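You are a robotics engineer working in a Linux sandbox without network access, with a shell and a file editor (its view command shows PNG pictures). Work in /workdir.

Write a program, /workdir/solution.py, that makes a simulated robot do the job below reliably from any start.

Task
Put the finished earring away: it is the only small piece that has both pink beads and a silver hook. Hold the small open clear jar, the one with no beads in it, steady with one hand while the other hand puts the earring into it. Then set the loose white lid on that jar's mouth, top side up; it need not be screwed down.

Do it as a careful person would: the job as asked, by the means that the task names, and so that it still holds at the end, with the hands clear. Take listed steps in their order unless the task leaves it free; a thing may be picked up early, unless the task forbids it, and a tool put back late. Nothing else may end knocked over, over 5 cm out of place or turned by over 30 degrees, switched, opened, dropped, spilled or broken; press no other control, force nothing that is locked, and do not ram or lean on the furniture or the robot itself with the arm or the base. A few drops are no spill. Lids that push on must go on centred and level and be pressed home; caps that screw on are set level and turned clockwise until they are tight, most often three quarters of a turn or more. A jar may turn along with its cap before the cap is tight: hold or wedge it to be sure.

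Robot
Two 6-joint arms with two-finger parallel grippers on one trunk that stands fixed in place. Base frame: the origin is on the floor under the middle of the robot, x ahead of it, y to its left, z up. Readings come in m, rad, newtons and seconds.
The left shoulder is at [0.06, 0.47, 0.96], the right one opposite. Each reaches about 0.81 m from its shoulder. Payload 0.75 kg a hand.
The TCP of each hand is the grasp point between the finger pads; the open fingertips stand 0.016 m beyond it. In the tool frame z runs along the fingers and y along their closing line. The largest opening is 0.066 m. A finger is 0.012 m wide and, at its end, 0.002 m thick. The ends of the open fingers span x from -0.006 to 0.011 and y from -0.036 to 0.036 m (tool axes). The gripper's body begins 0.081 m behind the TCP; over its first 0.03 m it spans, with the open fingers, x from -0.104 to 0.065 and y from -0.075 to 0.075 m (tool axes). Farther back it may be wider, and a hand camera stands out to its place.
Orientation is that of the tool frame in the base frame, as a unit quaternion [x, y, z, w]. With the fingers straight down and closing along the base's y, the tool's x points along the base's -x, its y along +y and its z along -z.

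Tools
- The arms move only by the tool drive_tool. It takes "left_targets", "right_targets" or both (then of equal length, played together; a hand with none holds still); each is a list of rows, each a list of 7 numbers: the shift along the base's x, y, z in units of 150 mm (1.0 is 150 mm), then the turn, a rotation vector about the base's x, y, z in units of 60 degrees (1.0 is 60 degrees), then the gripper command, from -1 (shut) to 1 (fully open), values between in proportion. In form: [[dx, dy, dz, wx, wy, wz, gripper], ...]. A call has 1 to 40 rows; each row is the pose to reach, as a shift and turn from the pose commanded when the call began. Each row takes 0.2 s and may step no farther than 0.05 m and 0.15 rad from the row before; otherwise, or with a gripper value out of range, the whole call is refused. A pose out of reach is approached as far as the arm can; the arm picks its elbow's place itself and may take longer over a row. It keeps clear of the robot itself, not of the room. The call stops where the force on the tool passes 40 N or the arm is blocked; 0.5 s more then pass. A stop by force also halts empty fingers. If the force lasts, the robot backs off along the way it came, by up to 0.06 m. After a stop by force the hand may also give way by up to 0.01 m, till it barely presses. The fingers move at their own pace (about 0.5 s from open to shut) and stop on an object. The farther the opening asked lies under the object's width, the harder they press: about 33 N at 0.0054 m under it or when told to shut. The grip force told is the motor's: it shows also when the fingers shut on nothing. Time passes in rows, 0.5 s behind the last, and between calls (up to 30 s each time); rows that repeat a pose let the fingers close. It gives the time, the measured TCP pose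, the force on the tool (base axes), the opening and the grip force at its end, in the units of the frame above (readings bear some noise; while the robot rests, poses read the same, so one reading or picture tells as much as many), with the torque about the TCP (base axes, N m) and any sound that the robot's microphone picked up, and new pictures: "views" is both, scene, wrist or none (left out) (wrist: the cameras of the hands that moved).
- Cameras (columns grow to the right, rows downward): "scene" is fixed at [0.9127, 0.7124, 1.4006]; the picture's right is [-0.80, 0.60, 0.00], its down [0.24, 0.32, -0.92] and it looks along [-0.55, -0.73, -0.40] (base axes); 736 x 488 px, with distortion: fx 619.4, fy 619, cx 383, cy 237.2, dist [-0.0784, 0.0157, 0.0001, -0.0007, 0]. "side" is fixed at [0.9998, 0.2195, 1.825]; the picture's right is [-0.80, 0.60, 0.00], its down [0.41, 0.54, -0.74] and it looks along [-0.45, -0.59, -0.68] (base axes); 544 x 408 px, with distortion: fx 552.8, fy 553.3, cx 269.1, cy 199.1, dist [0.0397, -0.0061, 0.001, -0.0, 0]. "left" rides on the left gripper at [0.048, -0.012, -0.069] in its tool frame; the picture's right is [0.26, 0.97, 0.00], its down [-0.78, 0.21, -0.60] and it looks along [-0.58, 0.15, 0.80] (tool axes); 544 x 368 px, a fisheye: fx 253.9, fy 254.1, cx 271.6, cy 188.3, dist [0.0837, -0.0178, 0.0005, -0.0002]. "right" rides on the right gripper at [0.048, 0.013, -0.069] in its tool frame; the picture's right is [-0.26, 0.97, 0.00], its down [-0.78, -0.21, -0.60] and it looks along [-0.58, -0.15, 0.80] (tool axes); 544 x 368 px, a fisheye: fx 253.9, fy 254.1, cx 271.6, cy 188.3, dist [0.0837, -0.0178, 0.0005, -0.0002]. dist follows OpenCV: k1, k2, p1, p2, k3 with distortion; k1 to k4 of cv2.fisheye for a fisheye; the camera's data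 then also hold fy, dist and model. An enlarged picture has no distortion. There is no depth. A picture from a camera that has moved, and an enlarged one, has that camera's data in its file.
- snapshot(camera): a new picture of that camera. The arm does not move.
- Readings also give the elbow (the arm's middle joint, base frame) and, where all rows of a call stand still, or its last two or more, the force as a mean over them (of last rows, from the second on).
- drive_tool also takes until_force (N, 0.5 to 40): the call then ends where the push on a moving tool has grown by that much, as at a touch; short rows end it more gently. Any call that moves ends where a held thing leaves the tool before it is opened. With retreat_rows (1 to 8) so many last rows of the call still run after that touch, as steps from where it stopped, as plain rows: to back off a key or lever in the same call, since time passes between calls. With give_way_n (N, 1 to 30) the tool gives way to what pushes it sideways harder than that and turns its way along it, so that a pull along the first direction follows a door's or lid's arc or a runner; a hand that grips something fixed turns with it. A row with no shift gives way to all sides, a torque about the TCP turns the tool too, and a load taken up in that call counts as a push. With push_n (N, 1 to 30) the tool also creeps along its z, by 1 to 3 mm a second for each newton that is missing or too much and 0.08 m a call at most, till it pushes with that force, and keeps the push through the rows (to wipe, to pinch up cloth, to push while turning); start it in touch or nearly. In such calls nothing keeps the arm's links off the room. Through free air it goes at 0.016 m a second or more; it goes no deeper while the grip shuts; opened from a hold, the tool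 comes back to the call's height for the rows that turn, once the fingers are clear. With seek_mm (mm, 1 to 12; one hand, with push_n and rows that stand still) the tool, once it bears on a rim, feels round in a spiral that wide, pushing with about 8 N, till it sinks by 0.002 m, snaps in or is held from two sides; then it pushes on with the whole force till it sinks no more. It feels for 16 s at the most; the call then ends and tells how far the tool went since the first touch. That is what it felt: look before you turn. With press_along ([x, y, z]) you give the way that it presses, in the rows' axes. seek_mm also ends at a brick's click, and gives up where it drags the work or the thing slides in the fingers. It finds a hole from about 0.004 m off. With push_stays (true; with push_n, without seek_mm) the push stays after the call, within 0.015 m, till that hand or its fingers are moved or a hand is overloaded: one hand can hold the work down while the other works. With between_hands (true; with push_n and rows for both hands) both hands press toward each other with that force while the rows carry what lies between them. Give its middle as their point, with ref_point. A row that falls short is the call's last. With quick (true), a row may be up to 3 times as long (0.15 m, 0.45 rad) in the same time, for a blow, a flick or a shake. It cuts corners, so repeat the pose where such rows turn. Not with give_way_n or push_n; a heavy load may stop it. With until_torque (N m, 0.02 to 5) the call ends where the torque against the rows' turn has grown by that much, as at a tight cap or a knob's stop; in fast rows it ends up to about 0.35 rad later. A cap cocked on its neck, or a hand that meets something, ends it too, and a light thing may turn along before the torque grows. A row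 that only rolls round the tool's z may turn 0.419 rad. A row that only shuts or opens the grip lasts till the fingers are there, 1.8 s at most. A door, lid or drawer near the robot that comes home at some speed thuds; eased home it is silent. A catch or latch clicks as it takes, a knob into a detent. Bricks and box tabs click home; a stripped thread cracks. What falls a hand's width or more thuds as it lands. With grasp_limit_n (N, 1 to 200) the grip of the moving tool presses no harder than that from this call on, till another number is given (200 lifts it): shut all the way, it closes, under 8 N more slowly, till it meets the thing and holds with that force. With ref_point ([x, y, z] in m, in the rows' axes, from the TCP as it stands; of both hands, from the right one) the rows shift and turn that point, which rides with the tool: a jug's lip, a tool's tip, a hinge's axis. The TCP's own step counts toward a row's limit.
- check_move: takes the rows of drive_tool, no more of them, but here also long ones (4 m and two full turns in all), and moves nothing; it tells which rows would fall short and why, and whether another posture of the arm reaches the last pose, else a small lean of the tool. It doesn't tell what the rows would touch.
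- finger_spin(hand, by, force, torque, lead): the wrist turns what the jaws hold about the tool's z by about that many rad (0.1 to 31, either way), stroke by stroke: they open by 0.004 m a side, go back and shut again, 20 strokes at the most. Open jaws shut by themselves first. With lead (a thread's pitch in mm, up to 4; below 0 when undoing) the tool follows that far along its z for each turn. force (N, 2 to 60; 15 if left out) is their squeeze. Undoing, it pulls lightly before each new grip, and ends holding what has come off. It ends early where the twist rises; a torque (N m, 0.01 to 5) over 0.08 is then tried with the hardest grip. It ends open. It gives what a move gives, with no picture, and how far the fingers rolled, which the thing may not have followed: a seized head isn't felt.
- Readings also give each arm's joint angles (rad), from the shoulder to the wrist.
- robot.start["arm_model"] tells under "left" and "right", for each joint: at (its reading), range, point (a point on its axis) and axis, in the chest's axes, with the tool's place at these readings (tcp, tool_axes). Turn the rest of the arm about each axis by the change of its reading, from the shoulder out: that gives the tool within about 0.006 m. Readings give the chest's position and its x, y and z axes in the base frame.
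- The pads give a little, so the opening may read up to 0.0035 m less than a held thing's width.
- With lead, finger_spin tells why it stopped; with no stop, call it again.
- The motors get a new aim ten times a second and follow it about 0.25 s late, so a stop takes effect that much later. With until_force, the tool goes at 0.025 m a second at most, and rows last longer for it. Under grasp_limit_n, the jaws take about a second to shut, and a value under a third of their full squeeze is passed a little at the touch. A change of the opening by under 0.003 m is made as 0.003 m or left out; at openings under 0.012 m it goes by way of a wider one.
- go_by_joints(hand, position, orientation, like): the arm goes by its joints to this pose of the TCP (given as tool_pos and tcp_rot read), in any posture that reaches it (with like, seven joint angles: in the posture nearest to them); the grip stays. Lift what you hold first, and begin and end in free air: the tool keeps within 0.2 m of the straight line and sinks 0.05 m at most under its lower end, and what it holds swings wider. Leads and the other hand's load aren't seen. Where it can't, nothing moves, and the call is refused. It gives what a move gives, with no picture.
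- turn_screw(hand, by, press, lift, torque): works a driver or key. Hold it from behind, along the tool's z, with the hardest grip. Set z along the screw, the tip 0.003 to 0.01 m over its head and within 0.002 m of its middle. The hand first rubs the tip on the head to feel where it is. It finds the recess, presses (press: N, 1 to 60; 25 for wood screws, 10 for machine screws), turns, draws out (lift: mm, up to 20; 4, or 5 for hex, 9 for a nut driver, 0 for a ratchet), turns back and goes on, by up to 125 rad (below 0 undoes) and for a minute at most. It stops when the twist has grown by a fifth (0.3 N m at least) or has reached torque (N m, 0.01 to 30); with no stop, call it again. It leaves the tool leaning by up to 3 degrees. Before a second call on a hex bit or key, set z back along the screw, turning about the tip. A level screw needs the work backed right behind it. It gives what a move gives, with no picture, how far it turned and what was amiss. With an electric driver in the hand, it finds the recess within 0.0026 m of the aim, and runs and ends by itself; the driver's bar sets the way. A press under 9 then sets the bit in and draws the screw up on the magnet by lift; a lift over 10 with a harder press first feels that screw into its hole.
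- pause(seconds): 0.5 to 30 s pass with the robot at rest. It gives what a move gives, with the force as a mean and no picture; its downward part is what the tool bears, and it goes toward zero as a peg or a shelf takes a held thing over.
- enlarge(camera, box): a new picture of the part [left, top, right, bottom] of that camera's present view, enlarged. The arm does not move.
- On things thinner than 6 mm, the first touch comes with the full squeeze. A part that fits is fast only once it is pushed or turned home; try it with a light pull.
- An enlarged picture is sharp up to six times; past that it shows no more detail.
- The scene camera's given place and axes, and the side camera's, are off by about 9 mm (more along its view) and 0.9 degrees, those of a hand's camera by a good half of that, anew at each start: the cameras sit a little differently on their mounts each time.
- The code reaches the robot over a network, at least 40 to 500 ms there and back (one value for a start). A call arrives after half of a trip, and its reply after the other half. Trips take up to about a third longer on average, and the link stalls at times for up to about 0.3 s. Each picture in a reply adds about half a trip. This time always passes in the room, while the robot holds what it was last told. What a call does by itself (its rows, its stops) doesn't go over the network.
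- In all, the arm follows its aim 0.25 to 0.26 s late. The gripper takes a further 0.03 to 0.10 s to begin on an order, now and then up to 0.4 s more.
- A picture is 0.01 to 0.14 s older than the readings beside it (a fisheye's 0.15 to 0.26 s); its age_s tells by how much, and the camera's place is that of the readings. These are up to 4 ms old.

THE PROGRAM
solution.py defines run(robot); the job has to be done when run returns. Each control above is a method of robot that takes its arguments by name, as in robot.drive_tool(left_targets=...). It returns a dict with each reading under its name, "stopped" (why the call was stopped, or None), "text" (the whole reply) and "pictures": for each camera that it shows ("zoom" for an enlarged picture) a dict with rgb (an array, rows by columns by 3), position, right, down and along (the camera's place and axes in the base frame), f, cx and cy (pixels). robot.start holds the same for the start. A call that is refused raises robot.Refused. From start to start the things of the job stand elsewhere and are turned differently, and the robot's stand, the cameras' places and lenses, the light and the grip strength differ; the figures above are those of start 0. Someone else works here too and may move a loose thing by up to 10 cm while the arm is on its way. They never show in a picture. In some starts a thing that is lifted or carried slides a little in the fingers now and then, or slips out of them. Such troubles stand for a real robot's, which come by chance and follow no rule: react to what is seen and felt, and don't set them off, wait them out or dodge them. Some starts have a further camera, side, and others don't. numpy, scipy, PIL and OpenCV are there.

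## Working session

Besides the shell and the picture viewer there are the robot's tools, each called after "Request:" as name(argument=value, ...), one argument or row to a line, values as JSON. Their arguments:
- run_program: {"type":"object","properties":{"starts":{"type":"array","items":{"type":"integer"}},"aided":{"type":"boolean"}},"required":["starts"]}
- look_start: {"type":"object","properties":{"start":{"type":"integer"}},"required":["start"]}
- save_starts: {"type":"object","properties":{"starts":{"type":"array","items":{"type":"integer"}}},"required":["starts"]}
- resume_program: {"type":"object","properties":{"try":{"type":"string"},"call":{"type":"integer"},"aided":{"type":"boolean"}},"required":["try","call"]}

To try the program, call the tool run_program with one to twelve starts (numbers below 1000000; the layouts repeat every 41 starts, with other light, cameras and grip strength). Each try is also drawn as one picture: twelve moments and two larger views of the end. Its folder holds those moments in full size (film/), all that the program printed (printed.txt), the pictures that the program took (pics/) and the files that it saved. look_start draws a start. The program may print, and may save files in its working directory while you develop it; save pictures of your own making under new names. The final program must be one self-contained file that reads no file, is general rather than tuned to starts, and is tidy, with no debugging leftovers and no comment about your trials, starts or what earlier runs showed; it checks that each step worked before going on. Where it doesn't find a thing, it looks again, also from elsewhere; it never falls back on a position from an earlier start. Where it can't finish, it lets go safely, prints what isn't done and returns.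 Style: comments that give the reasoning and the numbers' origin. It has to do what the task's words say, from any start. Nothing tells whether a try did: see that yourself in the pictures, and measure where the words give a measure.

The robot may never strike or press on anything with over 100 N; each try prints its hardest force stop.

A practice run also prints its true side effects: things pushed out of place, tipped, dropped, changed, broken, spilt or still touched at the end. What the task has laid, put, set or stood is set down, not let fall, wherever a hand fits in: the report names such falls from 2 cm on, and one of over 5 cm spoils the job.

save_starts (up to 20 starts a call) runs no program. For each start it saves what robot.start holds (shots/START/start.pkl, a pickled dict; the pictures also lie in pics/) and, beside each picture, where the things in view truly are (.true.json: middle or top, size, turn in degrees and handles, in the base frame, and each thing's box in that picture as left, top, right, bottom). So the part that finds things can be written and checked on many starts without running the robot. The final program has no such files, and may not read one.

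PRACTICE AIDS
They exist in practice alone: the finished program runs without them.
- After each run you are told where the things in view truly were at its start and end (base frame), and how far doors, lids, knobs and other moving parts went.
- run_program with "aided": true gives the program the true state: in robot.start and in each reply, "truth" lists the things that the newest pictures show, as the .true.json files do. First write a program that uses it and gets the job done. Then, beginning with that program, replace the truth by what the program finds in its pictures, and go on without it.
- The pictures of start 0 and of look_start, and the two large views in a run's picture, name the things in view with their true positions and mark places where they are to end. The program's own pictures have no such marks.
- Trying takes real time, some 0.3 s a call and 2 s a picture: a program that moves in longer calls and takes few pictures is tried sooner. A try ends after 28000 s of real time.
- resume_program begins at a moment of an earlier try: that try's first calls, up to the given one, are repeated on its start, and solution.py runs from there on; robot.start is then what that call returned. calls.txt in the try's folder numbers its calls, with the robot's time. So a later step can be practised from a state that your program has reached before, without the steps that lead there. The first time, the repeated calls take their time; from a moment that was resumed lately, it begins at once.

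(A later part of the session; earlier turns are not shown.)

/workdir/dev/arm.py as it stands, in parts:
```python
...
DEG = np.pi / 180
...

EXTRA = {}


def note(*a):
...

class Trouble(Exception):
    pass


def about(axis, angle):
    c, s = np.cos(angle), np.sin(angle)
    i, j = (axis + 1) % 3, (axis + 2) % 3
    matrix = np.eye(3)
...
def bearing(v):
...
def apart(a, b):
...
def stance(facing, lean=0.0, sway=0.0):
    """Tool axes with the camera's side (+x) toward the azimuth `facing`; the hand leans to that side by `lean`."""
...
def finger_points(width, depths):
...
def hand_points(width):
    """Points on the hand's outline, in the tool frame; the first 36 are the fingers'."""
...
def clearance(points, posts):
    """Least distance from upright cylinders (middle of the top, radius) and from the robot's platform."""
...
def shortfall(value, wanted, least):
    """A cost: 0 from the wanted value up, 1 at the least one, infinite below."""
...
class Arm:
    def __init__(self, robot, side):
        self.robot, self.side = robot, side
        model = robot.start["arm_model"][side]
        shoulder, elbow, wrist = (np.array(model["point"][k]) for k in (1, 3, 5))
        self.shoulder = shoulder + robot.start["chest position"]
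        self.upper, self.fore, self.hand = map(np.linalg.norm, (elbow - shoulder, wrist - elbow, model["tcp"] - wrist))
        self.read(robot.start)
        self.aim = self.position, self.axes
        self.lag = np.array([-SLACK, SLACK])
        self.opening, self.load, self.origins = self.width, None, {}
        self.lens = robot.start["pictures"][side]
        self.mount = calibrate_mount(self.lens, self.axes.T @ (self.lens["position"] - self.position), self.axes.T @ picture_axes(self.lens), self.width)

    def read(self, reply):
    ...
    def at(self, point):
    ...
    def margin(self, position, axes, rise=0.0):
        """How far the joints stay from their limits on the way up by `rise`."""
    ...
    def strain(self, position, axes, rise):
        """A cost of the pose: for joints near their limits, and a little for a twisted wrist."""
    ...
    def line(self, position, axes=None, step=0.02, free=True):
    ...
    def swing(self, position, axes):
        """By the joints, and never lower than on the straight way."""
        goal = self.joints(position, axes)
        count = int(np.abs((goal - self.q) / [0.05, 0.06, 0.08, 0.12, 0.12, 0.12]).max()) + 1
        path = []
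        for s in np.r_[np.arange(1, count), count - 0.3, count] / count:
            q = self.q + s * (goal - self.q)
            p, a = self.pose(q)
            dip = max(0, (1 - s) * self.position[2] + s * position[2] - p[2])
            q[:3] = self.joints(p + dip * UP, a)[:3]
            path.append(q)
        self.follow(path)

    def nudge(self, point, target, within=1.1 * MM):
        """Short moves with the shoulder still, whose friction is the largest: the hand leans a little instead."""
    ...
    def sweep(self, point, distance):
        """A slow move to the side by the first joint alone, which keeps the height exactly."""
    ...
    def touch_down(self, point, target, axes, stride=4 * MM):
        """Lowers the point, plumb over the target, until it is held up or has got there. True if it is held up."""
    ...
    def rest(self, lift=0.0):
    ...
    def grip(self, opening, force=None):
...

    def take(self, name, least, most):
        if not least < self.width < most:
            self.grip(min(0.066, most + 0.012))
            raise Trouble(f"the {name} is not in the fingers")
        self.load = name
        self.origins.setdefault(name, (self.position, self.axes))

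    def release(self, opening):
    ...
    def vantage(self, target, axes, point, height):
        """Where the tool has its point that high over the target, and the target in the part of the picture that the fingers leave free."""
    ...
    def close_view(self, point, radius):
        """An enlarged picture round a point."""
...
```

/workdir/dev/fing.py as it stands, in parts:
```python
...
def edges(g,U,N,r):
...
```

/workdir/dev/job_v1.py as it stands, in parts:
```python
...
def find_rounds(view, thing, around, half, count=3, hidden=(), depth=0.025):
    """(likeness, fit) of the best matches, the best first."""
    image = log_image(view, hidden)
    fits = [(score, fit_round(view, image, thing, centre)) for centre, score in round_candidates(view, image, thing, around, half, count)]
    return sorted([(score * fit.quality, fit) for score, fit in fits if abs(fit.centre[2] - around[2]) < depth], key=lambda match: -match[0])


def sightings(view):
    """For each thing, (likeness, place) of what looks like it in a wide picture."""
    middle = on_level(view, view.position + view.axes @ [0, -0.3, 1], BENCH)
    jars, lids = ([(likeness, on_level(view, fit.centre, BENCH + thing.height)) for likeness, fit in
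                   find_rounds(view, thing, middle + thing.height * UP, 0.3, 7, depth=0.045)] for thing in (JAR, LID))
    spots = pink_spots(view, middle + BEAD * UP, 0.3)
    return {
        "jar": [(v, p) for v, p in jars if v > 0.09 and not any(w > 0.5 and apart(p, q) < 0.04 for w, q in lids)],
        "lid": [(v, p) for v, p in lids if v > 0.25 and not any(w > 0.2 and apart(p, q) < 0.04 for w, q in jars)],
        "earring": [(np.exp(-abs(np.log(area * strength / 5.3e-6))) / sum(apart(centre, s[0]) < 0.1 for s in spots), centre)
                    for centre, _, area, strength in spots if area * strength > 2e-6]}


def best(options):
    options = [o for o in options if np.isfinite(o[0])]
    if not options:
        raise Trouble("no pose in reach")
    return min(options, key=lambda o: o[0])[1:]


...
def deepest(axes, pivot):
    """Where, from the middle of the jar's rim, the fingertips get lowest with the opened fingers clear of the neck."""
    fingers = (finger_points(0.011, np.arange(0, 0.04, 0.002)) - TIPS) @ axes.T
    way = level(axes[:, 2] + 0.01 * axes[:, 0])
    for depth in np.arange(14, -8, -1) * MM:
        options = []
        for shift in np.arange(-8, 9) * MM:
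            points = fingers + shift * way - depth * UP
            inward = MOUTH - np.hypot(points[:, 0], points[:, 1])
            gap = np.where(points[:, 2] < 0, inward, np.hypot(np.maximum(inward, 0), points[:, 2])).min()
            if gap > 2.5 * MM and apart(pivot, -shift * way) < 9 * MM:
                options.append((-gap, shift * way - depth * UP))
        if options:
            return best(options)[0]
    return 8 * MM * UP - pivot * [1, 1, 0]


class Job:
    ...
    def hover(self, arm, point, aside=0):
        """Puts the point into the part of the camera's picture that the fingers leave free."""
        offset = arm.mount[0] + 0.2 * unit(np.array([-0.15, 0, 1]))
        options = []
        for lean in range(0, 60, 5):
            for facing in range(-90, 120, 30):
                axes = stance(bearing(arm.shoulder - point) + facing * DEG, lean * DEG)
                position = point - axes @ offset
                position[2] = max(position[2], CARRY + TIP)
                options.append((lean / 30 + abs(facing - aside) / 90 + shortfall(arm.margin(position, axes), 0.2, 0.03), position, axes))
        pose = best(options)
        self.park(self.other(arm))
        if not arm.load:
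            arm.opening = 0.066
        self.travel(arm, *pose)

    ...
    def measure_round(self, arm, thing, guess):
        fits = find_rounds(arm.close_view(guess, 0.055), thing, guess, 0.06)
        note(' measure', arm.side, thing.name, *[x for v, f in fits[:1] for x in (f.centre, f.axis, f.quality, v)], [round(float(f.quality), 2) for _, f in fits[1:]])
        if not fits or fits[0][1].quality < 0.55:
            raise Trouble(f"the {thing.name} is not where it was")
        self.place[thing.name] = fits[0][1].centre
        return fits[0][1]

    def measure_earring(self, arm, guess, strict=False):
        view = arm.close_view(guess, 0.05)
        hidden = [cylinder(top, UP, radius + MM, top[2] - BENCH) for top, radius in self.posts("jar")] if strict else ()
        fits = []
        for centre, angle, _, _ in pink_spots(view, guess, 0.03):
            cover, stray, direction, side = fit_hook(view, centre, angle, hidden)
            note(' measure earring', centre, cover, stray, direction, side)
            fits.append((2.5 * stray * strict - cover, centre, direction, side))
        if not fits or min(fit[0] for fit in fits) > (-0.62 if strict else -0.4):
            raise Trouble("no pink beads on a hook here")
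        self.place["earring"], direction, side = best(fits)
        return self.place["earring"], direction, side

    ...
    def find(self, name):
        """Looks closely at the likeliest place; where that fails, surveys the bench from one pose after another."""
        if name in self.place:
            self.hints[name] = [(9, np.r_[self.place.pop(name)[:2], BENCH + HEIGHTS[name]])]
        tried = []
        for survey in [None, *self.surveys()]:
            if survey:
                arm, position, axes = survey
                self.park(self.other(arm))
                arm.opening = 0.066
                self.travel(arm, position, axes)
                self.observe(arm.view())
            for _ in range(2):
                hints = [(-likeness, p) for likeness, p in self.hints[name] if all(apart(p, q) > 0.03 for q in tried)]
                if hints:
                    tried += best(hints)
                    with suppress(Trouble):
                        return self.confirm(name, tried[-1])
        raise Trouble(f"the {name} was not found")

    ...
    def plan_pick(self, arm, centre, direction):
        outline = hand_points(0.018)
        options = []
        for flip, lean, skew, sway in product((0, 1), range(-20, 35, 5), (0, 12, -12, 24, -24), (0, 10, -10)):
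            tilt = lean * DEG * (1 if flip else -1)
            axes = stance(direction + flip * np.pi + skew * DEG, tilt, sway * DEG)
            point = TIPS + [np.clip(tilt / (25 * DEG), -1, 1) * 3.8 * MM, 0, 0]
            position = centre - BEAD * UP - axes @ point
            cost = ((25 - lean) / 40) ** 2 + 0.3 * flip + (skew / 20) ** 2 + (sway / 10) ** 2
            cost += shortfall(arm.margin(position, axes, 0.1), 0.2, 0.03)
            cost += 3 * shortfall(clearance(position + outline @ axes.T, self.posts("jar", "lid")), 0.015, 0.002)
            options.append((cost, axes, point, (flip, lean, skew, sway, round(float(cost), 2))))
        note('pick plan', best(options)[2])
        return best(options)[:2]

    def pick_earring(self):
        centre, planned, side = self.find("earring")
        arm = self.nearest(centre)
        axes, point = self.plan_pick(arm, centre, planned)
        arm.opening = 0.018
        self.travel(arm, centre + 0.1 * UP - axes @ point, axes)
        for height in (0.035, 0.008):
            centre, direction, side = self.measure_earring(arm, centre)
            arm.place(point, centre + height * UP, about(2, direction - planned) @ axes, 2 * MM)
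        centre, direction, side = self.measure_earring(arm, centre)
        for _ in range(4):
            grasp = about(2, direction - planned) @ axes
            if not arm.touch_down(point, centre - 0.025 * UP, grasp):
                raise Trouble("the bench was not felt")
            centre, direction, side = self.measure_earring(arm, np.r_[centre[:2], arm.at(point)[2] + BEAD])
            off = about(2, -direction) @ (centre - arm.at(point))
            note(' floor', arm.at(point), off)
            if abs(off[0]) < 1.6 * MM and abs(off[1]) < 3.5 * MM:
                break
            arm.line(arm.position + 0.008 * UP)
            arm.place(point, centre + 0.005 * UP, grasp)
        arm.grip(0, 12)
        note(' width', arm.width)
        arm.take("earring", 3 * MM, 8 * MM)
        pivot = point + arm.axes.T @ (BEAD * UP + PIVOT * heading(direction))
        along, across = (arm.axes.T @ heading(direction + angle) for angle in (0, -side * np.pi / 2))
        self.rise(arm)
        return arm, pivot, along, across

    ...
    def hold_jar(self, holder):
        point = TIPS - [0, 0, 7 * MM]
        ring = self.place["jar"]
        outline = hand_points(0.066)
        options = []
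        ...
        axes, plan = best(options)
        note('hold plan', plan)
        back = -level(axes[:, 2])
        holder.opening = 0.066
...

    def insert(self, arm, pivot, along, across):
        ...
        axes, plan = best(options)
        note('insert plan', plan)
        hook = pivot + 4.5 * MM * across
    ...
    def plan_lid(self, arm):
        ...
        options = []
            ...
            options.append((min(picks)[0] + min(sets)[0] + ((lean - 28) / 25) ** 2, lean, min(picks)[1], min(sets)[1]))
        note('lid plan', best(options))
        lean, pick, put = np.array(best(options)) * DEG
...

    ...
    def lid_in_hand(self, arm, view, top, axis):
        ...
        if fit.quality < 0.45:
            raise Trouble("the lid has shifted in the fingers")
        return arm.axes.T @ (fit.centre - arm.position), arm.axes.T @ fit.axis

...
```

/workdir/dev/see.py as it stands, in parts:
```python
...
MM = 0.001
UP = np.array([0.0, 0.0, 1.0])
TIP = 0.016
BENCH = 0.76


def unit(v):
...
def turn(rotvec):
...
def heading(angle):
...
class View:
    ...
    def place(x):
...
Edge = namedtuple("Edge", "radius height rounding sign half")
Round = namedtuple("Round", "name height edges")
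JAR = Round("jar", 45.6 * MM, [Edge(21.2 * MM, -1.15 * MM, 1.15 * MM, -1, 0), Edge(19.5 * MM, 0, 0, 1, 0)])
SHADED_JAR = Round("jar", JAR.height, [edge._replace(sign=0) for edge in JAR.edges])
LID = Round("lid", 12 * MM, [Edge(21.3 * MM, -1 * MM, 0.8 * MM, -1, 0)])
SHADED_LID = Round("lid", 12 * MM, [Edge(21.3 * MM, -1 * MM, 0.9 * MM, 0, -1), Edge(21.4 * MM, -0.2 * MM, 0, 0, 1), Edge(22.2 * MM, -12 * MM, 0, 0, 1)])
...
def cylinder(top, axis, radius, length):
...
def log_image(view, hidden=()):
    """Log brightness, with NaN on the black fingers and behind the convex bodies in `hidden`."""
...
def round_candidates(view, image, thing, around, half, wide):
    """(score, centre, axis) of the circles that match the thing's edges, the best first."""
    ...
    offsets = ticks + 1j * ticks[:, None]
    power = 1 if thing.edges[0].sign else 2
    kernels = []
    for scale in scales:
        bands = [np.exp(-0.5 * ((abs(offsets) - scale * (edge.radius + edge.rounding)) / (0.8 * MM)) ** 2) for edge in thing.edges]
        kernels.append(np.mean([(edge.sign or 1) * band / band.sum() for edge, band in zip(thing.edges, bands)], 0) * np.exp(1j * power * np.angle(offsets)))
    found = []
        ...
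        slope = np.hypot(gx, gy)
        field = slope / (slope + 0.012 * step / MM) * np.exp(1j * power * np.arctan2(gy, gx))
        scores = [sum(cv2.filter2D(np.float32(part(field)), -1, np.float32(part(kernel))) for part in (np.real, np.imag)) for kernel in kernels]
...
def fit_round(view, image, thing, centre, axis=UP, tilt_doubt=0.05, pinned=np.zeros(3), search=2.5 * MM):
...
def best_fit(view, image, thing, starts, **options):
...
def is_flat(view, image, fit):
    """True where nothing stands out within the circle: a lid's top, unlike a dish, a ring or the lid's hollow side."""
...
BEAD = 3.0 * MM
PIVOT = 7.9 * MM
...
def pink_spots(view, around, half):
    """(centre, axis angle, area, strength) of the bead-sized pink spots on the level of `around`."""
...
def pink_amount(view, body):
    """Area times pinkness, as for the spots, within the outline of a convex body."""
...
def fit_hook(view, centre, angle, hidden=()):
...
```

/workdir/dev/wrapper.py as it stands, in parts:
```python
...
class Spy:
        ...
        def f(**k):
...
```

View /workdir/v/a.png

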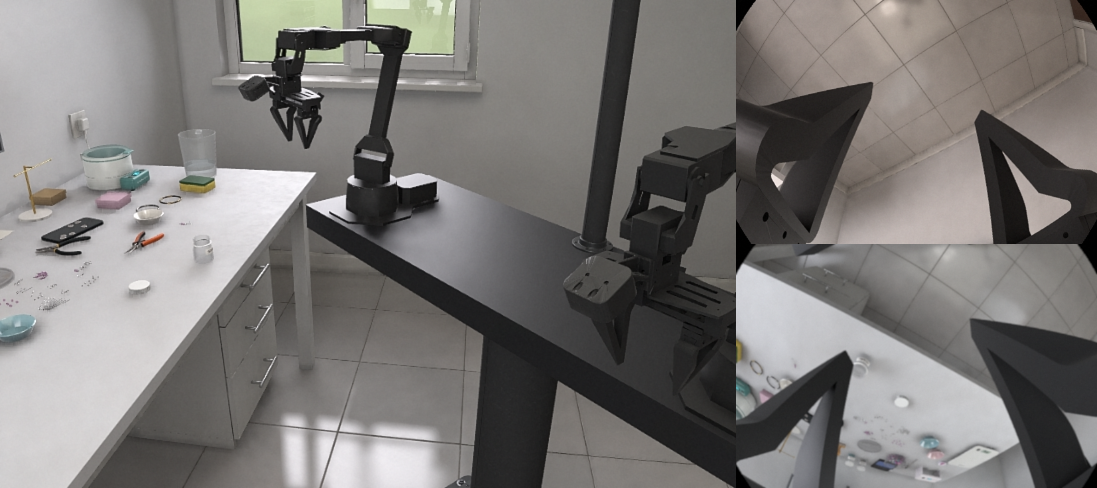

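```bash
cd /workdir && cp dev/job.py dev/job_v2.py && cp dev/arm.py dev/arm_v2.py && cp dev/see.py dev/see_v2.py && python - <<'E'
def sub(path, old, new):
    s=open(path).read()
    assert s.count(old)==1,(path,old,s.count(old))
    open(path,'w').write(s.replace(old,new))
S='dev/see.py';A='dev/arm.py'
sub(S,'LID = Round("lid", 12 * MM, [Edge(21.3 * MM, -1 * MM, 0.8','JAR_AND_RIM = Round("jar", JAR.height, SHADED_JAR.edges + [Edge(17.65 * MM, NECK, 0, 1, 1), Edge(18.35 * MM, NECK, 0, -1, 1)])\nLID = Round("lid", 12 * MM, [Edge(21.3 * MM, -1 * MM, 0.8')
sub(S,'BENCH = 0.76\n','BENCH = 0.76\nNECK = 12.4 * MM\n')
sub(S,'    power = 1 if thing.edges[0].sign else 2\n','')
sub(S,'[(edge.sign or 1) * band','[edge.sign * band')
sub(S,'np.exp(1j * power * np.angle(offsets))','np.exp(1j * np.angle(offsets))')
sub(S,'np.exp(1j * power * np.arctan2(gy, gx))','np.exp(1j * np.arctan2(gy, gx))')
sub(A,'''class Trouble(Exception):
    pass
''','''class Trouble(Exception):
    pass


class Unreachable(Trouble):
    pass
''')
sub(A,'self.opening, self.load, self.origins = self.width, None, {}','self.opening, self.load, self.grasp, self.origins = self.width, None, None, {}')
sub(A,'''        """By the joints, and never lower than on the straight way."""''','''        """By the joints, and for most of the way as high as the higher end."""''')
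sub(A,'''            dip = max(0, (1 - s) * self.position[2] + s * position[2] - p[2])
''','''            high = max(self.position[2], position[2])
            dip = max(0, np.interp(s, [0, 0.3, 0.7, 1], [self.position[2], high, high, position[2]]) - p[2])
''')
sub(A,'''    def take(self, name, least, most):
        if not least < self.width < most:
            self.grip(min(0.066, most + 0.012))
            raise Trouble(f"the {name} is not in the fingers")
        self.load = name
        self.origins.setdefault(name, (self.position, self.axes))
''','''    def take(self, name, force, *grasp):
        self.grip(0, force)
        least, most = WIDTHS[name]
        note(' take', name, self.width)
        if not least < self.width < most:
            self.grip(min(0.066, most + 0.012))
            raise Trouble(f"the {name} is not in the fingers")
        self.load, self.grasp = name, grasp
        self.origins.setdefault(name, (self.position, self.axes))
''')
sub(A,'EXTRA = {}\n','WIDTHS = {"earring": (3 * MM, 8 * MM), "jar": (40 * MM, 49 * MM), "lid": (40 * MM, 49 * MM)}\nEXTRA = {}\n')
E
cat > dev/job.py <<'E'
from arm import *

MOUTH = 17 * MM
TIPS = np.array([3.7 * MM, 0, TIP])
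PADS = TIPS - [0, 0, 7 * MM]
CARRY = BENCH + 0.105
SEARCH = BENCH + 0.16
MEETING = np.array([0.34, 0, BENCH + 0.14])
TILT = 14 * DEG
SEAT = 18.5 * MM


def level(v):
    return unit(v * [1, 1, 0])


def on_level(view, point, height):
    return view.position + (point - view.position) * (height - view.position[2]) / (point - view.position)[2]


def plumb(fit, point):
    """The middle of an upright round thing, as a hand with this point has to go to it."""
    return point + turn(np.cross(fit.axis, UP)) @ (fit.centre - point)


def find_rounds(view, thing, around, wide=False, hidden=()):
    """(likeness, fit) of the best matches, the best first."""
    image = log_image(view, hidden)
    half, count = (0.3, 7) if wide else (0.08, 4)
    starts = round_candidates(view, image, thing, around, half, wide)
    fits = [(score, fit_round(view, image, thing, *start)) for score, *start in starts[:count]]
    if thing is JAR and not wide and all(fit.quality < 0.8 for _, fit in fits):
        shaded = [(score, fit_round(view, image, JAR_AND_RIM, *start)) for score, *start in starts[:10]]
        fits = [match for match in shaded if match[1].quality > 0.7] or fits
    fits = [(score * fit.quality, fit) for score, fit in fits if abs(fit.centre[2] - around[2]) < (0.045 if wide else 0.03)]
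    return sorted([match for match in fits if wide or thing is not LID or is_flat(view, image, match[1])], key=lambda match: -match[0])


def sightings(view):
    """For each thing, (likeness, place) of what looks like it in a wide picture."""
    middle = on_level(view, view.position + view.axes @ [0, -0.3, 1], BENCH)
    jars, lids = ([(likeness, on_level(view, fit.centre, BENCH + thing.height)) for likeness, fit in
                   find_rounds(view, thing, middle + thing.height * UP, wide=True)] for thing in (JAR, LID))
    spots = pink_spots(view, middle + BEAD * UP, 0.3)
    return {
        "jar": [(v, p) for v, p in jars if v > 0.09 and not any(w > 0.5 and apart(p, q) < 0.04 for w, q in lids)],
        "lid": [(v, p) for v, p in lids if v > 0.25 and not any(w > 0.2 and apart(p, q) < 0.04 for w, q in jars)],
        "earring": [(np.exp(-abs(np.log(area * strength / 5.3e-6))) / sum(apart(centre, s[0]) < 0.1 for s in spots), centre)
                    for centre, _, area, strength in spots if area * strength > 2e-6]}


def cheapest(options):
    return min(options, key=lambda option: option[0])


def best(options):
    cost, *choice = cheapest(options)
    if not np.isfinite(cost):
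        raise Unreachable("no pose in reach")
    return choice


def feasible(plan, *arguments):
    with suppress(Unreachable):
        plan(*arguments)
        return True
    return False


def deepest(axes, pivot):
    """Where, from the middle of the jar's rim, the fingertips get lowest with the opened fingers clear of the neck."""
    fingers = (finger_points(0.011, np.arange(0, 0.04, 0.002)) - TIPS) @ axes.T
    way = level(axes[:, 2] + 0.01 * axes[:, 0])
    for depth in np.arange(14, -8, -1) * MM:
        options = []
        for shift in np.arange(-8, 9) * MM:
            points = fingers + shift * way - depth * UP
            inward = MOUTH - np.hypot(points[:, 0], points[:, 1])
            gap = np.where(points[:, 2] < 0, inward, np.hypot(np.maximum(inward, 0), points[:, 2])).min()
            if gap > 2.5 * MM and apart(pivot, -shift * way) < 9 * MM:
                options.append((-gap, shift * way - depth * UP))
        if options:
            return best(options)[0]
    return 8 * MM * UP - pivot * [1, 1, 0]


class Job:
    def __init__(self, robot):
        self.arms = [Arm(robot, "left"), Arm(robot, "right")]
        self.hints = {name: [] for name in WIDTHS}
        self.place = {}
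        self.lifter = None
        self.empty_pink = None
        self.troubles = Trouble, robot.Refused
        for arm in self.arms:
            self.observe(arm.view(arm.lens))

    def nearest(self, point):
        return min(self.arms, key=lambda arm: apart(arm.shoulder, point) + 0.15 * bool(arm.load) + (arm.load == "jar"))

    def other(self, arm):
        return self.arms[arm is self.arms[0]]

    def holding(self, name):
        return next((arm for arm in self.arms if arm.load == name), None)

    def posts(self, *names):
        return [(self.place[n] + (NECK * UP if n == "jar" else 0), 23 * MM) for n in names if n in self.place and not self.holding(n)]

    def hand_gap(self, arm, points):
        """The distance of points from the other hand."""
        other = self.other(arm)
        return np.linalg.norm(points[:, None] - other.position - hand_points(0.046) @ other.axes.T, axis=2).min()

    # ---- getting about
    def rise(self, arm, height=CARRY):
        tips = arm.at(TIPS)
        if arm.load != "jar" and "jar" in self.place and apart(tips, self.place["jar"]) < 0.05:
            height = max(height, self.place["jar"][2] + 0.06)
        if tips[2] < height - 0.008:
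            arm.line(arm.position + (height - tips[2]) * UP)

    def travel(self, arm, position, axes):
        self.rise(arm)
        arm.swing(position, axes)

    def park(self, arm):
        position = arm.shoulder + [0.27, -0.08 * arm.outward, 0.06]
        if np.linalg.norm(arm.position - position) > 0.05:
            self.travel(arm, position, stance(np.pi - 0.3 * arm.outward))

    def make_room(self, worker, point):
        """Takes the other hand out of the way. With a load it stays low, and over the bench."""
        arm = self.other(worker)
        spot = arm.at(TIPS)
        if not arm.load:
            self.park(arm)
        elif arm.load == "jar":
            if apart(spot, point) < 0.3:
                self.carry_jar(arm, MEETING + [0, 0.22 * arm.outward, 0])
        elif apart(spot, point) < 0.19:
            spot[1:] = point[1] + 0.2 * arm.outward, max(spot[2], CARRY)
            stances = [stance(bearing(arm.shoulder - spot), lean * DEG) for lean in range(0, 50, 5)]
            axes, = best([(k / 4 + shortfall(arm.margin(spot - a @ TIPS, a), 0.3, 0.03), a) for k, a in enumerate(stances)])
            self.travel(arm, spot - axes @ TIPS, axes)

    def look_from(self, arm, position, axes):
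        self.make_room(arm, position)
        if not arm.load:
            arm.opening = 0.066
        self.travel(arm, position, axes)

    def hover(self, arm, point, aside=0):
        """Puts the point into the part of the camera's picture that the fingers leave free."""
        options = []
        for lean, facing in product(range(0, 60, 5), range(-90, 120, 30)):
            axes = stance(bearing(arm.shoulder - point) + facing * DEG, lean * DEG)
            position = arm.vantage(point, axes, TIPS, SEARCH - point[2])
            options.append((lean / 30 + abs(facing - aside) / 90 + shortfall(arm.margin(position, axes), 0.2, 0.03), position, axes))
        self.look_from(arm, *best(options))

    # ---- looking
    def observe(self, view):
        seen = sightings(view)
        for name, found in seen.items():
            note(' observe', name, *[x for f in found[:4] for x in f])
            self.hints[name] += [(likeness, p) for likeness, p in found if min(apart(arm.shoulder, p) for arm in self.arms) < 0.7]
        return seen

    def measure_round(self, arm, thing, guess, view=None, hidden=()):
        fits = find_rounds(view or arm.close_view(guess, 0.055), thing, guess, hidden=hidden)
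        note(' measure', arm.side, thing.name, *[x for v, f in fits[:1] for x in (f.centre, f.axis, f.quality, v)], [round(float(f.quality), 2) for _, f in fits[1:]])
        if not fits or fits[0][1].quality < 0.6:
            raise Trouble(f"the {thing.name} is not where it was")
        self.place[thing.name] = fits[0][1].centre
        return fits[0][1]

    def measure_earring(self, arm, guess, strict=False):
        view = arm.close_view(guess, 0.05)
        hidden = [cylinder(top, UP, radius + MM, top[2] - BENCH) for top, radius in self.posts("jar")] if strict else ()
        fits = []
        for centre, angle, _, _ in pink_spots(view, guess, 0.035):
            cover, stray, direction, side = fit_hook(view, centre, angle, hidden)
            note(' measure earring', centre, cover, stray, direction, side)
            fits.append((2.5 * stray * strict - cover, centre, direction, side))
        if not fits or cheapest(fits)[0] > (-0.62 if strict else -0.4):
            raise Trouble("the earring is not where it was")
        self.place["earring"], direction, side = best(fits)
        return self.place["earring"], direction, side

    def confirm(self, name, guess):
        arm = self.nearest(guess)
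        for _ in range(3):
            self.hover(arm, guess)
            near = [(apart(p, guess) - 0.1 * likeness, p) for likeness, p in self.observe(arm.view())[name] if apart(p, guess) < 0.13]
            seen = best(near)[0] if near else guess
            if apart(seen, guess) < 0.035:
                break
            guess = seen
        if name == "earring":
            return self.measure_earring(arm, seen, strict=True)
        return self.measure_round(arm, JAR if name == "jar" else LID, seen)

    def surveys(self):
        for lean, angle, arm in product((0, 20), (50, 10, -30, -65), self.arms[::-1]):
            way = -arm.outward * angle * DEG
            if arm.load != "jar":
                yield arm, arm.shoulder + 0.42 * heading(way) + 0.04 * UP, stance(way + np.pi, lean * DEG)

    def find(self, name):
        """Looks closely at the likeliest place; where that fails, surveys the bench from one pose after another."""
        if name in self.place:
            self.hints[name] = [(9, self.place.pop(name))]
        tried = []
        for survey in [None, *self.surveys()]:
            if survey:
                self.look_from(*survey)
                self.observe(survey[0].view())
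            for _ in range(2):
                hints = [(-likeness, p) for likeness, p in self.hints[name] if all(apart(p, q) > 0.03 for q in tried)]
                if hints:
                    tried += best(hints)
                    with suppress(Trouble):
                        return self.confirm(name, tried[-1])
        raise Trouble(f"the {name} was not found")

    # ---- the jar
    def plan_hold(self, arm, leans, depth):
        ring, other = self.place["jar"], self.other(arm)
        outline = hand_points(0.066)
        options = []
        for aside, lean in product(range(-80, 85, 10), leans):
            axes = stance(bearing(arm.shoulder - ring) + aside * DEG, lean * DEG)
            position = ring - depth * UP - axes @ PADS
            cost = ((lean - leans[0]) / 10) ** 2 + (aside / 60) ** 2 + shortfall(arm.margin(position, axes, 0.08), 0.25, 0.03)
            cost += 2 * shortfall(clearance(position + outline @ axes.T, self.posts("lid")), 0.025, 0.005)
            if other.load == "jar":
                cost += 2 * shortfall(-level(axes[:, 2]) @ level(other.axes[:, 2]), 1, 0.9)
            elif arm is not self.lifter:
                cost += 2 * shortfall(axes[:, 2] @ level(other.shoulder - ring), 0.5, -0.3)
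            options.append((cost, axes, (arm.side, aside, lean, round(float(cost), 2))))
        note('hold plan', cheapest(options)[2])
        return best(options)[0]

    def grip_jar(self, arm, leans, depth):
        ring, axes = self.place["jar"], self.plan_hold(arm, leans, depth)
        back = -level(axes[:, 2])
        arm.opening = 0.066
        self.travel(arm, ring + 0.06 * UP + 0.03 * back - axes @ PADS, axes)
        for offset in (0.027 * UP + 0.025 * back, -depth * UP - 0.02 * axes[:, 2]):
            ring = plumb(self.measure_round(arm, JAR, ring), arm.at(PADS))
            arm.place(PADS, ring + offset, axes, 3 * MM)
        arm.place(PADS, ring - depth * UP, axes, 1.5 * MM)
        arm.take("jar", 8, arm.axes.T @ (ring - arm.position))

    def back_off(self, arm):
        arm.release(0.066)
        arm.line(arm.position - 0.06 * arm.axes[:, 2])
        self.rise(arm)

    def carry_jar(self, arm, ring):
        point, = arm.grasp
        if np.linalg.norm(arm.at(point) - ring) > 0.02:
            axes = about(2, bearing(ring - arm.shoulder) - 30 * DEG * arm.outward - bearing(arm.axes[:, 2])) @ arm.axes
            self.rise(arm, ring[2] - 0.02)
            arm.swing(ring - axes @ point, axes)
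        self.place["jar"] = arm.at(point)

    def hand_over_jar(self, giver, grip):
        self.carry_jar(giver, MEETING)
        self.grip_jar(self.other(giver), *grip)
        self.back_off(giver)

    def set_down(self, arm):
        """Takes the load back to where it was picked up."""
        name = arm.load
        position, axes = arm.origins[name]
        self.travel(arm, position + 0.09 * UP, axes)
        arm.line(position + 0.012 * UP, axes)
        arm.touch_down(np.zeros(3), position - 0.012 * UP, axes)
        if name == "jar":
            self.place[name], self.lifter = arm.at(arm.grasp[0]), None
        arm.release(min(0.066, arm.width + 0.02))
        self.rise(arm)

    def return_jar(self):
        holder = self.holding("jar")
        if holder and self.lifter:
            if not self.lifter.load:
                self.hand_over_jar(holder, BY_RING)
            self.set_down(self.lifter)
        elif holder:
            self.back_off(holder)

    # ---- the earring
    def plan_pick(self, arm, centre, direction):
        outline = hand_points(0.018)
        options = []
        for flip, lean, skew, sway in product((0, 1), range(-20, 35, 5), (0, 12, -12, 24, -24), (0, 10, -10)):
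            tilt = lean * DEG * (1 if flip else -1)
            axes = stance(direction + flip * np.pi + skew * DEG, tilt, sway * DEG)
            point = TIPS + [np.clip(tilt / (25 * DEG), -1, 1) * 3.8 * MM, 0, 0]
            position = centre - BEAD * UP - axes @ point
            cost = ((25 - lean) / 40) ** 2 + 0.3 * flip + (skew / 20) ** 2 + (sway / 10) ** 2
            cost += shortfall(arm.margin(position, axes, 0.1), 0.2, 0.03)
            cost += 3 * shortfall(clearance(position + outline @ axes.T, self.posts("jar", "lid")), 0.015, 0.002)
            options.append((cost, axes, point, (flip, lean, skew, sway, round(float(cost), 2))))
        note('pick plan', cheapest(options)[3])
        return best(options)[:2]

    def pick_earring(self, arm):
        centre, planned, side = self.find("earring")
        axes, point = self.plan_pick(arm, centre, planned)
        self.make_room(arm, centre)
        arm.opening = 0.018
        self.travel(arm, centre + 0.1 * UP - axes @ point, axes)
        for height in (0.035, 0.008):
            centre, direction, side = self.measure_earring(arm, centre)
            arm.place(point, centre + height * UP, about(2, direction - planned) @ axes, 2 * MM)
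        centre, direction, side = self.measure_earring(arm, centre)
        for _ in range(4):
            grasp = about(2, direction - planned) @ axes
            if not arm.touch_down(point, centre - 0.025 * UP, grasp):
                raise Trouble("the bench was not felt")
            centre, direction, side = self.measure_earring(arm, np.r_[centre[:2], arm.at(point)[2] + BEAD])
            off = about(2, -direction) @ (centre - arm.at(point))
            note(' floor', arm.at(point), off)
            if abs(off[0]) < 1.6 * MM and abs(off[1]) < 3.5 * MM:
                break
            arm.line(arm.position + 0.008 * UP)
            arm.place(point, centre + 0.005 * UP, grasp)
        pivot = point + arm.axes.T @ (BEAD * UP + PIVOT * heading(direction))
        arm.take("earring", 12, pivot, *(arm.axes.T @ heading(direction + angle) for angle in (0, -side * np.pi / 2)))
        self.rise(arm)

    def plan_insert(self, arm):
        outline, along = hand_points(0.008), arm.grasp[1]
        options = []
        for facing, lean in product(range(0, 360, 10), range(-45, 50, 5)):
            axes = stance(facing * DEG, lean * DEG)
            position = self.place["jar"] + 0.006 * UP - axes @ TIPS
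            steep, gap = np.arcsin(-(axes @ along)[2]), 0
            cost = (lean / 30) ** 2 + shortfall(arm.margin(position, axes, 0.06), 0.2, 0.03) + shortfall(steep, 45 * DEG, 10 * DEG)
            if np.isfinite(cost):
                points = position + outline @ axes.T
                gap = self.hand_gap(arm, points[16:])
                cost += 2 * shortfall(gap, 0.04, 0.015) + shortfall(clearance(points, []), 0.03, 0.01)
            options.append((cost, axes, (facing, lean, round(steep / DEG), round(float(gap), 3), round(float(cost), 2))))
        note('insert plan', cheapest(options)[2])
        return best(options)[0]

    def insert(self, arm):
        ring, axes, (pivot, _, across) = self.place["jar"], self.plan_insert(arm), arm.grasp
        hook = pivot + 4.5 * MM * across
        self.travel(arm, ring + 0.06 * UP + 0.04 * level(arm.shoulder - ring) - axes @ hook, axes)
        arm.line(ring + 0.058 * UP - axes @ hook, axes)
        for height in (0.031, 0.029):
            ring = plumb(self.measure_round(arm, JAR, ring), arm.at(hook))
            arm.place(hook, ring + (NECK + height) * UP, axes)
        arm.place(hook, ring + (NECK + 0.008) * UP, axes, 2 * MM, step=0.006)
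        end = deepest(axes, axes @ (pivot - TIPS))
        note(' deepest', end)
        arm.place(TIPS, ring + NECK * UP + end + MM * axes @ across, axes, 2 * MM, 2, 0.005)
        note(' at', arm.at(TIPS) - ring - NECK * UP)
        arm.release(0.011)
        arm.line(arm.position + 0.05 * UP)

    def pink_in_jar(self, holder):
        return pink_amount(holder.view(), cylinder(holder.at(holder.grasp[0]) - (JAR.height - 0.014) * UP, UP, 0.023, 0.016))

    def earring_in_jar(self):
        if self.empty_pink is None or self.holding("earring"):
            return False
        holder = self.holding("jar")
        if holder:
            self.park(self.other(holder))
            gain = self.pink_in_jar(holder) - self.empty_pink
            note('pink', self.empty_pink * 1e6, gain * 1e6)
            if gain > 1.5e-6:
                return True
            self.return_jar()
        self.find("jar")
        arm = self.nearest(self.place["jar"])
        for aside in (0, 60):
            self.hover(arm, self.place["jar"], aside)
            fit = self.measure_round(arm, JAR, self.place["jar"])
            floor = fit.centre - (JAR.height - 6 * MM) * fit.axis
            spots = pink_spots(arm.close_view(floor, 0.04), floor, 0.035)
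            note(' in jar', *[x for s in spots for x in (s[0] - floor, s[2] * s[3] * 1e6)])
            if any(apart(centre, floor) < 22 * MM for centre, *_ in spots):
                return True
        self.empty_pink = None
        return False

    def stow_earring(self):
        if self.earring_in_jar():
            return
        if not self.lifter:
            self.find("jar")
        if "earring" not in self.place or not self.holding("earring") and self.holding("jar"):
            self.find("earring")
        arm = self.holding("earring") or self.nearest(self.place["earring"])
        holder = self.other(arm)
        if not self.lifter and not feasible(self.plan_hold, holder, *BY_BODY):
            if arm.load:
                self.set_down(arm)
            self.make_room(arm, MEETING)
            arm.origins.pop("jar", None)
            self.lifter = arm
            self.grip_jar(arm, *BY_RING)
        if arm.load == "jar":
            self.hand_over_jar(arm, BY_FOOT)
        if not arm.load:
            self.pick_earring(arm)
        if not holder.load:
            self.make_room(holder, self.place["jar"])
            holder.origins.pop("jar", None)
            self.grip_jar(holder, *BY_BODY)
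        if self.lifter or not feasible(self.plan_insert, arm):
            self.lifter = self.lifter or holder
            self.make_room(holder, MEETING)
            self.carry_jar(holder, MEETING)
        self.empty_pink = self.pink_in_jar(holder)
        self.insert(arm)
        if not self.earring_in_jar():
            raise Trouble("the earring is not seen in the jar")

    # ---- the lid
    def plan_pick_lid(self, arm, lean):
        lid, outline = self.place["lid"], hand_points(0.06)
        options = []
        for facing in range(0, 360, 10):
            axes = stance(facing * DEG, lean)
            position = lid - 0.006 * UP - axes @ TIPS
            gap = clearance(position + outline @ axes.T, self.posts("jar") if apart(lid, self.place["jar"]) > 0.02 else [])
            options.append((arm.strain(position + 0.015 * level(lid - arm.shoulder), axes, 0.09) + 3 * shortfall(gap, 0.02, 0.003), axes))
        return options

    def plan_set_lid(self, arm, lean):
        ring = self.place["jar"]
        outward = level(ring - arm.shoulder)
        options = []
        for facing, way in product(range(0, 360, 10), (1, -1)):
            axes = turn(-way * TILT * outward) @ stance(facing * DEG, lean)
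            options.append((arm.strain(ring + 0.012 * UP + 0.025 * outward - axes @ TIPS, axes, 0.07) + abs(axes[:, 1] @ outward), axes, way))
        return options

    def pick_lid(self):
        self.find("lid")
        arm, lean = best([(cheapest(self.plan_pick_lid(arm, lean))[0] + 2 * cheapest(self.plan_set_lid(arm, lean))[0] + ((lean / DEG - 28) / 20) ** 2, arm, lean)
                          for arm, lean in product(self.arms, np.arange(20, 55, 5) * DEG)])
        planned, = best(self.plan_pick_lid(arm, lean))
        note('lid plan', arm.side, lean / DEG, cheapest(self.plan_pick_lid(arm, lean))[0], cheapest(self.plan_set_lid(arm, lean))[0])
        point = TIPS + [4.8 * MM, 0, 0]
        lid = self.place["lid"]
        self.make_room(arm, lid)
        arm.opening = 0.062
        self.travel(arm, np.r_[lid[:2], max(CARRY, lid[2] + 0.06)] - planned @ point, planned)
        arm.line(arm.vantage(lid, planned, point, 0.055), planned)
        for height in (0.025, -0.005):
            fit = self.measure_round(arm, LID, lid)
            lid = plumb(fit, arm.at(point)) if lid[2] < BENCH + 0.04 else fit.centre
            if height > 0:
                axes = turn(np.cross(UP, fit.axis)) @ planned
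            grasp = lid + 0.003 * level(axes[:, 0])
            arm.place(point, grasp + height * UP, axes, 2 * MM)
        arm.nudge(point, grasp - 0.0095 * UP, 1.5 * MM)
        arm.take("lid", 12, arm.axes.T @ (lid - arm.position) * [1, 0, 1], arm.axes.T @ fit.axis, lean)
        note(' lid grasp', *arm.grasp)
        self.rise(arm)
        return arm

    def lid_in_hand(self, arm, view):
        image, (top, axis, lean) = log_image(view), arm.grasp
        fits = [fit_round(view, image, SHADED_LID, arm.at(top + shift), arm.axes @ axis, 0.1, arm.axes[:, 1])
                for shift in np.array([[0, 0, 0], [4, 0, 0], [-4, 0, 0], [0, 0, 4], [0, 0, -4]]) * MM]
        fit = max(fits, key=lambda fit: fit.quality - np.linalg.norm(fit.centre - arm.at(top)) / 0.03)
        note(' in hand', arm.axes.T @ (fit.centre - arm.position), arm.axes.T @ fit.axis, [round(float(f.quality), 2) for f in fits])
        if fit.quality < 0.5:
            self.set_down(arm)
            raise Trouble("the lid has shifted in the fingers")
        arm.grasp = arm.axes.T @ (fit.centre - arm.position), arm.axes.T @ fit.axis, lean
        return arm.grasp[:2]

    def set_lid(self, arm):
        def outline():
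            return [cylinder(arm.at(top + MM * axis), arm.axes @ axis, 23.5 * MM, 14 * MM)]

        top, axis, lean = arm.grasp
        if not feasible(best, self.plan_set_lid(arm, lean)):
            self.set_down(arm)
        axes, way = best(self.plan_set_lid(arm, lean))
        ring, clear = self.place["jar"], -0.5 * MM
        self.make_room(arm, ring)
        self.travel(arm, arm.vantage(ring, axes, top, 0.09), axes)
        for _ in range(7):
            view = arm.close_view((ring + arm.at(top)) / 2, 0.065)
            top, axis = self.lid_in_hand(arm, view)
            fit = self.measure_round(arm, JAR, ring, view, outline())
            ring, low = plumb(fit, arm.at(top)), way * heading(arm.q[0] + np.pi / 2)
            twist = np.cross(arm.axes @ axis, unit(fit.axis + np.tan(TILT) * low))
            note(' ring', ring, 'twist', twist / DEG / 1000, 'height', (arm.at(top) - ring)[2] * 1000, 'elbow', arm.q[2])
            if np.linalg.norm(twist) > 2.5 * DEG or not 0.05 < (arm.at(top) - ring)[2] < 0.068:
                axes = turn(twist) @ arm.axes
            else:
                start = ring + (NECK + clear) * UP + LID.height * unit(UP + np.tan(TILT) * low) + 5 * MM * low
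                arm.place(top, start + 5 * MM * UP, axes, 2 * MM)
                arm.nudge(top, start)
                arm.sweep(top, -way * (11 * MM + (arm.at(top) - start) @ low))
                note(' slid', np.array([low, np.cross(UP, low), UP]) @ (arm.at(top) - start))
                EXTRA.update(top2=top, axis2=axis, ring=ring, upright=fit.axis, low=low)
                mouth = arm.at(top - LID.height * axis)
                under = mouth - (mouth - ring)[2] * fit.axis
                view = arm.close_view(under, 0.045)
                starts = [(under + MM * (a * low + b * np.cross(UP, low)), fit.axis) for a in range(-6, 7, 3) for b in (-1.5, 1.5)]
                seen = best_fit(view, log_image(view, outline()), SHADED_JAR, starts, tilt_doubt=0.005, pinned=fit.axis)
                off = (under - seen.centre) @ low
                note(' hooked', np.array([low, np.cross(UP, low), UP]) @ (under - seen.centre), seen.quality, seen.seen)
                ring = np.r_[mouth[:2], ring[2]] - off * low
                if apart(under - MM * low, seen.centre) < 3.5 * MM and seen.quality > 0.5 * min(seen.seen / 0.6, 1):
                    arm.release(0.06)
                    return ring, fit.axis
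                print("the lid has not caught on the neck"); note('!! not hooked')
                clear += np.sign(off) * 1.5 * MM
                arm.line(arm.position + 0.02 * UP)
            arm.place(top, arm.vantage(ring, axes, top, 0.059) + axes @ top, axes, 3 * MM)
        raise Trouble("the lid does not go onto the neck")

    def check_lid(self, arm, ring, upright):
        self.place["jar"], self.place["lid"] = ring, ring + SEAT * UP
        arm.line(arm.position + 0.04 * UP)
        seat = self.place["lid"] + 0.04 * (UP - upright)
        view = arm.close_view(seat, 0.045)
        tilts = 0.2 * np.array([[0, 0, 0], [1, 0, 0], [-1, 0, 0], [0, 1, 0], [0, -1, 0]])
        fit = best_fit(view, log_image(view), SHADED_LID, [(seat + h * UP, turn(t) @ upright) for h in (0, 4 * MM) for t in tilts], tilt_doubt=0.2, search=3.5 * MM)
        height, tilt = (fit.centre - seat) @ upright, np.arccos(fit.axis @ upright)
        note(' seated', fit.centre - seat, height * 1000, tilt / DEG, fit.quality)
        if fit.quality < 0.5 or height > 4 * MM or tilt > 7 * DEG:
            raise Trouble("the lid is not seated")

    def close_jar(self):
        self.return_jar()
        arm = self.holding("lid")
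        if arm or "jar" not in self.place:
            self.find("jar")
        arm = arm or self.pick_lid()
        self.check_lid(arm, *self.set_lid(arm))

    # ---- troubles
    def retreat(self):
        """Notes what has slipped from the fingers, and takes the hands away from the jar unless it is in the air."""
        for arm in sorted(self.arms, key=lambda arm: arm.load == "jar"):
            with suppress(*self.troubles):
                arm.rest()
                if arm.load and arm.width < 0.7 * WIDTHS[arm.load][0]:
                    note('!! lost', arm.load)
                    self.place[arm.load] = np.r_[arm.at(TIPS)[:2], BENCH + {"jar": JAR.height, "lid": LID.height, "earring": BEAD}[arm.load]]
                    arm.load = None
                if arm.load == "jar" and not self.lifter:
                    self.make_room(arm, arm.position)
                    self.back_off(arm)
                self.rise(arm)
        if not self.holding("jar"):
            self.lifter = None

    def attempt(self, step):
        for _ in range(6):
            try:
                step()
                return True
            except self.troubles as trouble:
                print(f"{trouble}: starting the step over"); note("!!", trouble)
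                self.retreat()
        return False

    def clear_away(self):
        for name in ("earring", "lid"):
            if self.holding(name):
                self.set_down(self.holding(name))
        self.return_jar()
        for arm in self.arms:
            self.park(arm)


BY_BODY = (55, 50, 60), 0.022
BY_FOOT = (55, 50, 60), 0.030
BY_RING = (40,), 0.0


def run(robot):
    job = Job(robot)
    with suppress(*job.troubles):
        job.find("lid")
    if not job.attempt(job.stow_earring):
        print("Not done: the earring is not in the jar, and the lid is not on.")
    elif not job.attempt(job.close_jar):
        print("Not done: the earring is in the jar, but the lid is not seated on it.")
    if not job.attempt(job.clear_away):
        print("Not done: the hands are not clear.")
E
python - <<'E'
p='/workdir/dev/arm.py';s=open(p).read()
s=s.replace('''        self.upper, self.fore, self.hand =''','''        self.outward = np.sign(shoulder[1])
        self.upper, self.fore, self.hand =''')
open(p,'w').write(s)
E
cd /workdir && echo full > dev/mode && python -c "
import sys; sys.path.insert(0,'dev')
import job"
```

```text
(no output)
```

Request:
run_program(
  starts=[0,4],
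  aided=true,
)

```text
start 0: the program ran to its end; ended at 398 s after 159 calls; force stops 0; side effects: none; picture: runs/036_start0/film.png
truly, at the start (base frame, m): spare bead jar middle [0.465, -0.595, 0.789], turned -135.0 degrees; jar lid middle [0.636, -0.537, 0.766], turned -135.0 degrees
truly, at the end (base frame, m): spare bead jar middle [0.459, -0.524, 0.789], turned -139.0 degrees; bead earring middle [0.465, -0.521, 0.765], turned -19.0 degrees; jar lid middle [0.459, -0.524, 0.818], turned -133.0 degrees; bead drop middle [0.467, -0.511, 0.767], turned to -113.4 degrees (shut -125.0, open 125.0)
truly, parts that move: round-nose pliers handle turns from 0 (shut) to 15 (open) degrees: -0 at the start, -0 to -0 on the way, -0 at the end; flat-nose pliers handle turns from 0 (shut) to 24 (open) degrees: -0 at the start, -0 to -0 on the way, -0 at the end; bead drop turns from -125 (shut) to 125 (open) degrees: -60.6 at the start, -125 to -14.8 on the way, -113.4 at the end; cleaner time key slides from 0 (shut) to 2 (open) mm: -0 at the start, -0 to -0 on the way, -0 at the end
the jar is not where it was: starting the step over
the jar is not in the fingers: starting the step over
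the jar is not in the fingers: starting the step over
the jar is not in the fingers: starting the step over

start 4: the program ran to its end; ended at 191 s after 90 calls; force stops 0; side effects: none; picture: runs/036_start4/film.png
truly, at the start (base frame, m): spare bead jar middle [0.348, -0.017, 0.789], turned -85.0 degrees; bead earring middle [0.41, -0.003, 0.761], turned -180.0 degrees; jar lid middle [0.38, 0.22, 0.766], turned -90.0 degrees; bead drop middle [0.408, 0.013, 0.763], turned to -60.6 degrees (shut -125.0, open 125.0); round-nose pliers handle middle [0.482, -0.005, 0.766], turned to -0.0 degrees (shut 0.0, open 15.0); round-nose pliers middle [0.507, -0.001, 0.766], turned -90.0 degrees; sorting dish middle [0.55, -0.15, 0.772], turned -90.0 degrees; bead link middle [0.572, 0.163, 0.763], turned 66.0 degrees
truly, at the end (base frame, m): spare bead jar middle [0.354, -0.014, 0.789], turned -89.0 degrees; bead earring middle [0.358, -0.018, 0.765], turned -77.0 degrees; jar lid middle [0.354, -0.014, 0.818], turned -160.0 degrees; sponge middle [0.53, -0.43, 0.776]; sorting dish middle [0.53, 0.43, 0.772], turned -90.0 degrees; brass bangle middle [0.57, -0.32, 0.762], turned -90.0 degrees; water jug middle [0.58, -0.575, 0.832], turned -70.0 degrees; kitchen scale tare button middle [0.474, 0.665, 0.779], slid to -0.0 (shut 0.0, open 0.002); sorting dish middle [0.61, 0.52, 0.772], turned -90.0 degrees; steel bangle middle [0.6, -0.235, 0.762], turned -90.0 degrees; sorting dish middle [0.55, -0.15, 0.772], turned -90.0 degrees; bead drop middle [0.367, -0.014, 0.767], turned to -112.0 degrees (shut -125.0, open 125.0); bead link middle [0.631, 0.196, 0.763], turned 101.0 degrees
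truly, parts that move: bead drop turns from -125 (shut) to 125 (open) degrees: -60.6 at the start, -112 to -7.4 on the way, -112 at the end; round-nose pliers handle turns from 0 (shut) to 15 (open) degrees: -0 at the start, -0 to -0 on the way, -0 at the end; flat-nose pliers handle turns from 0 (shut) to 24 (open) degrees: -0 at the start, -0 to -0 on the way, -0 at the end; kitchen scale tare button slides from 0 (shut) to 2 (open) mm: -0 at the start, -0 to -0 on the way, -0 at the end
```

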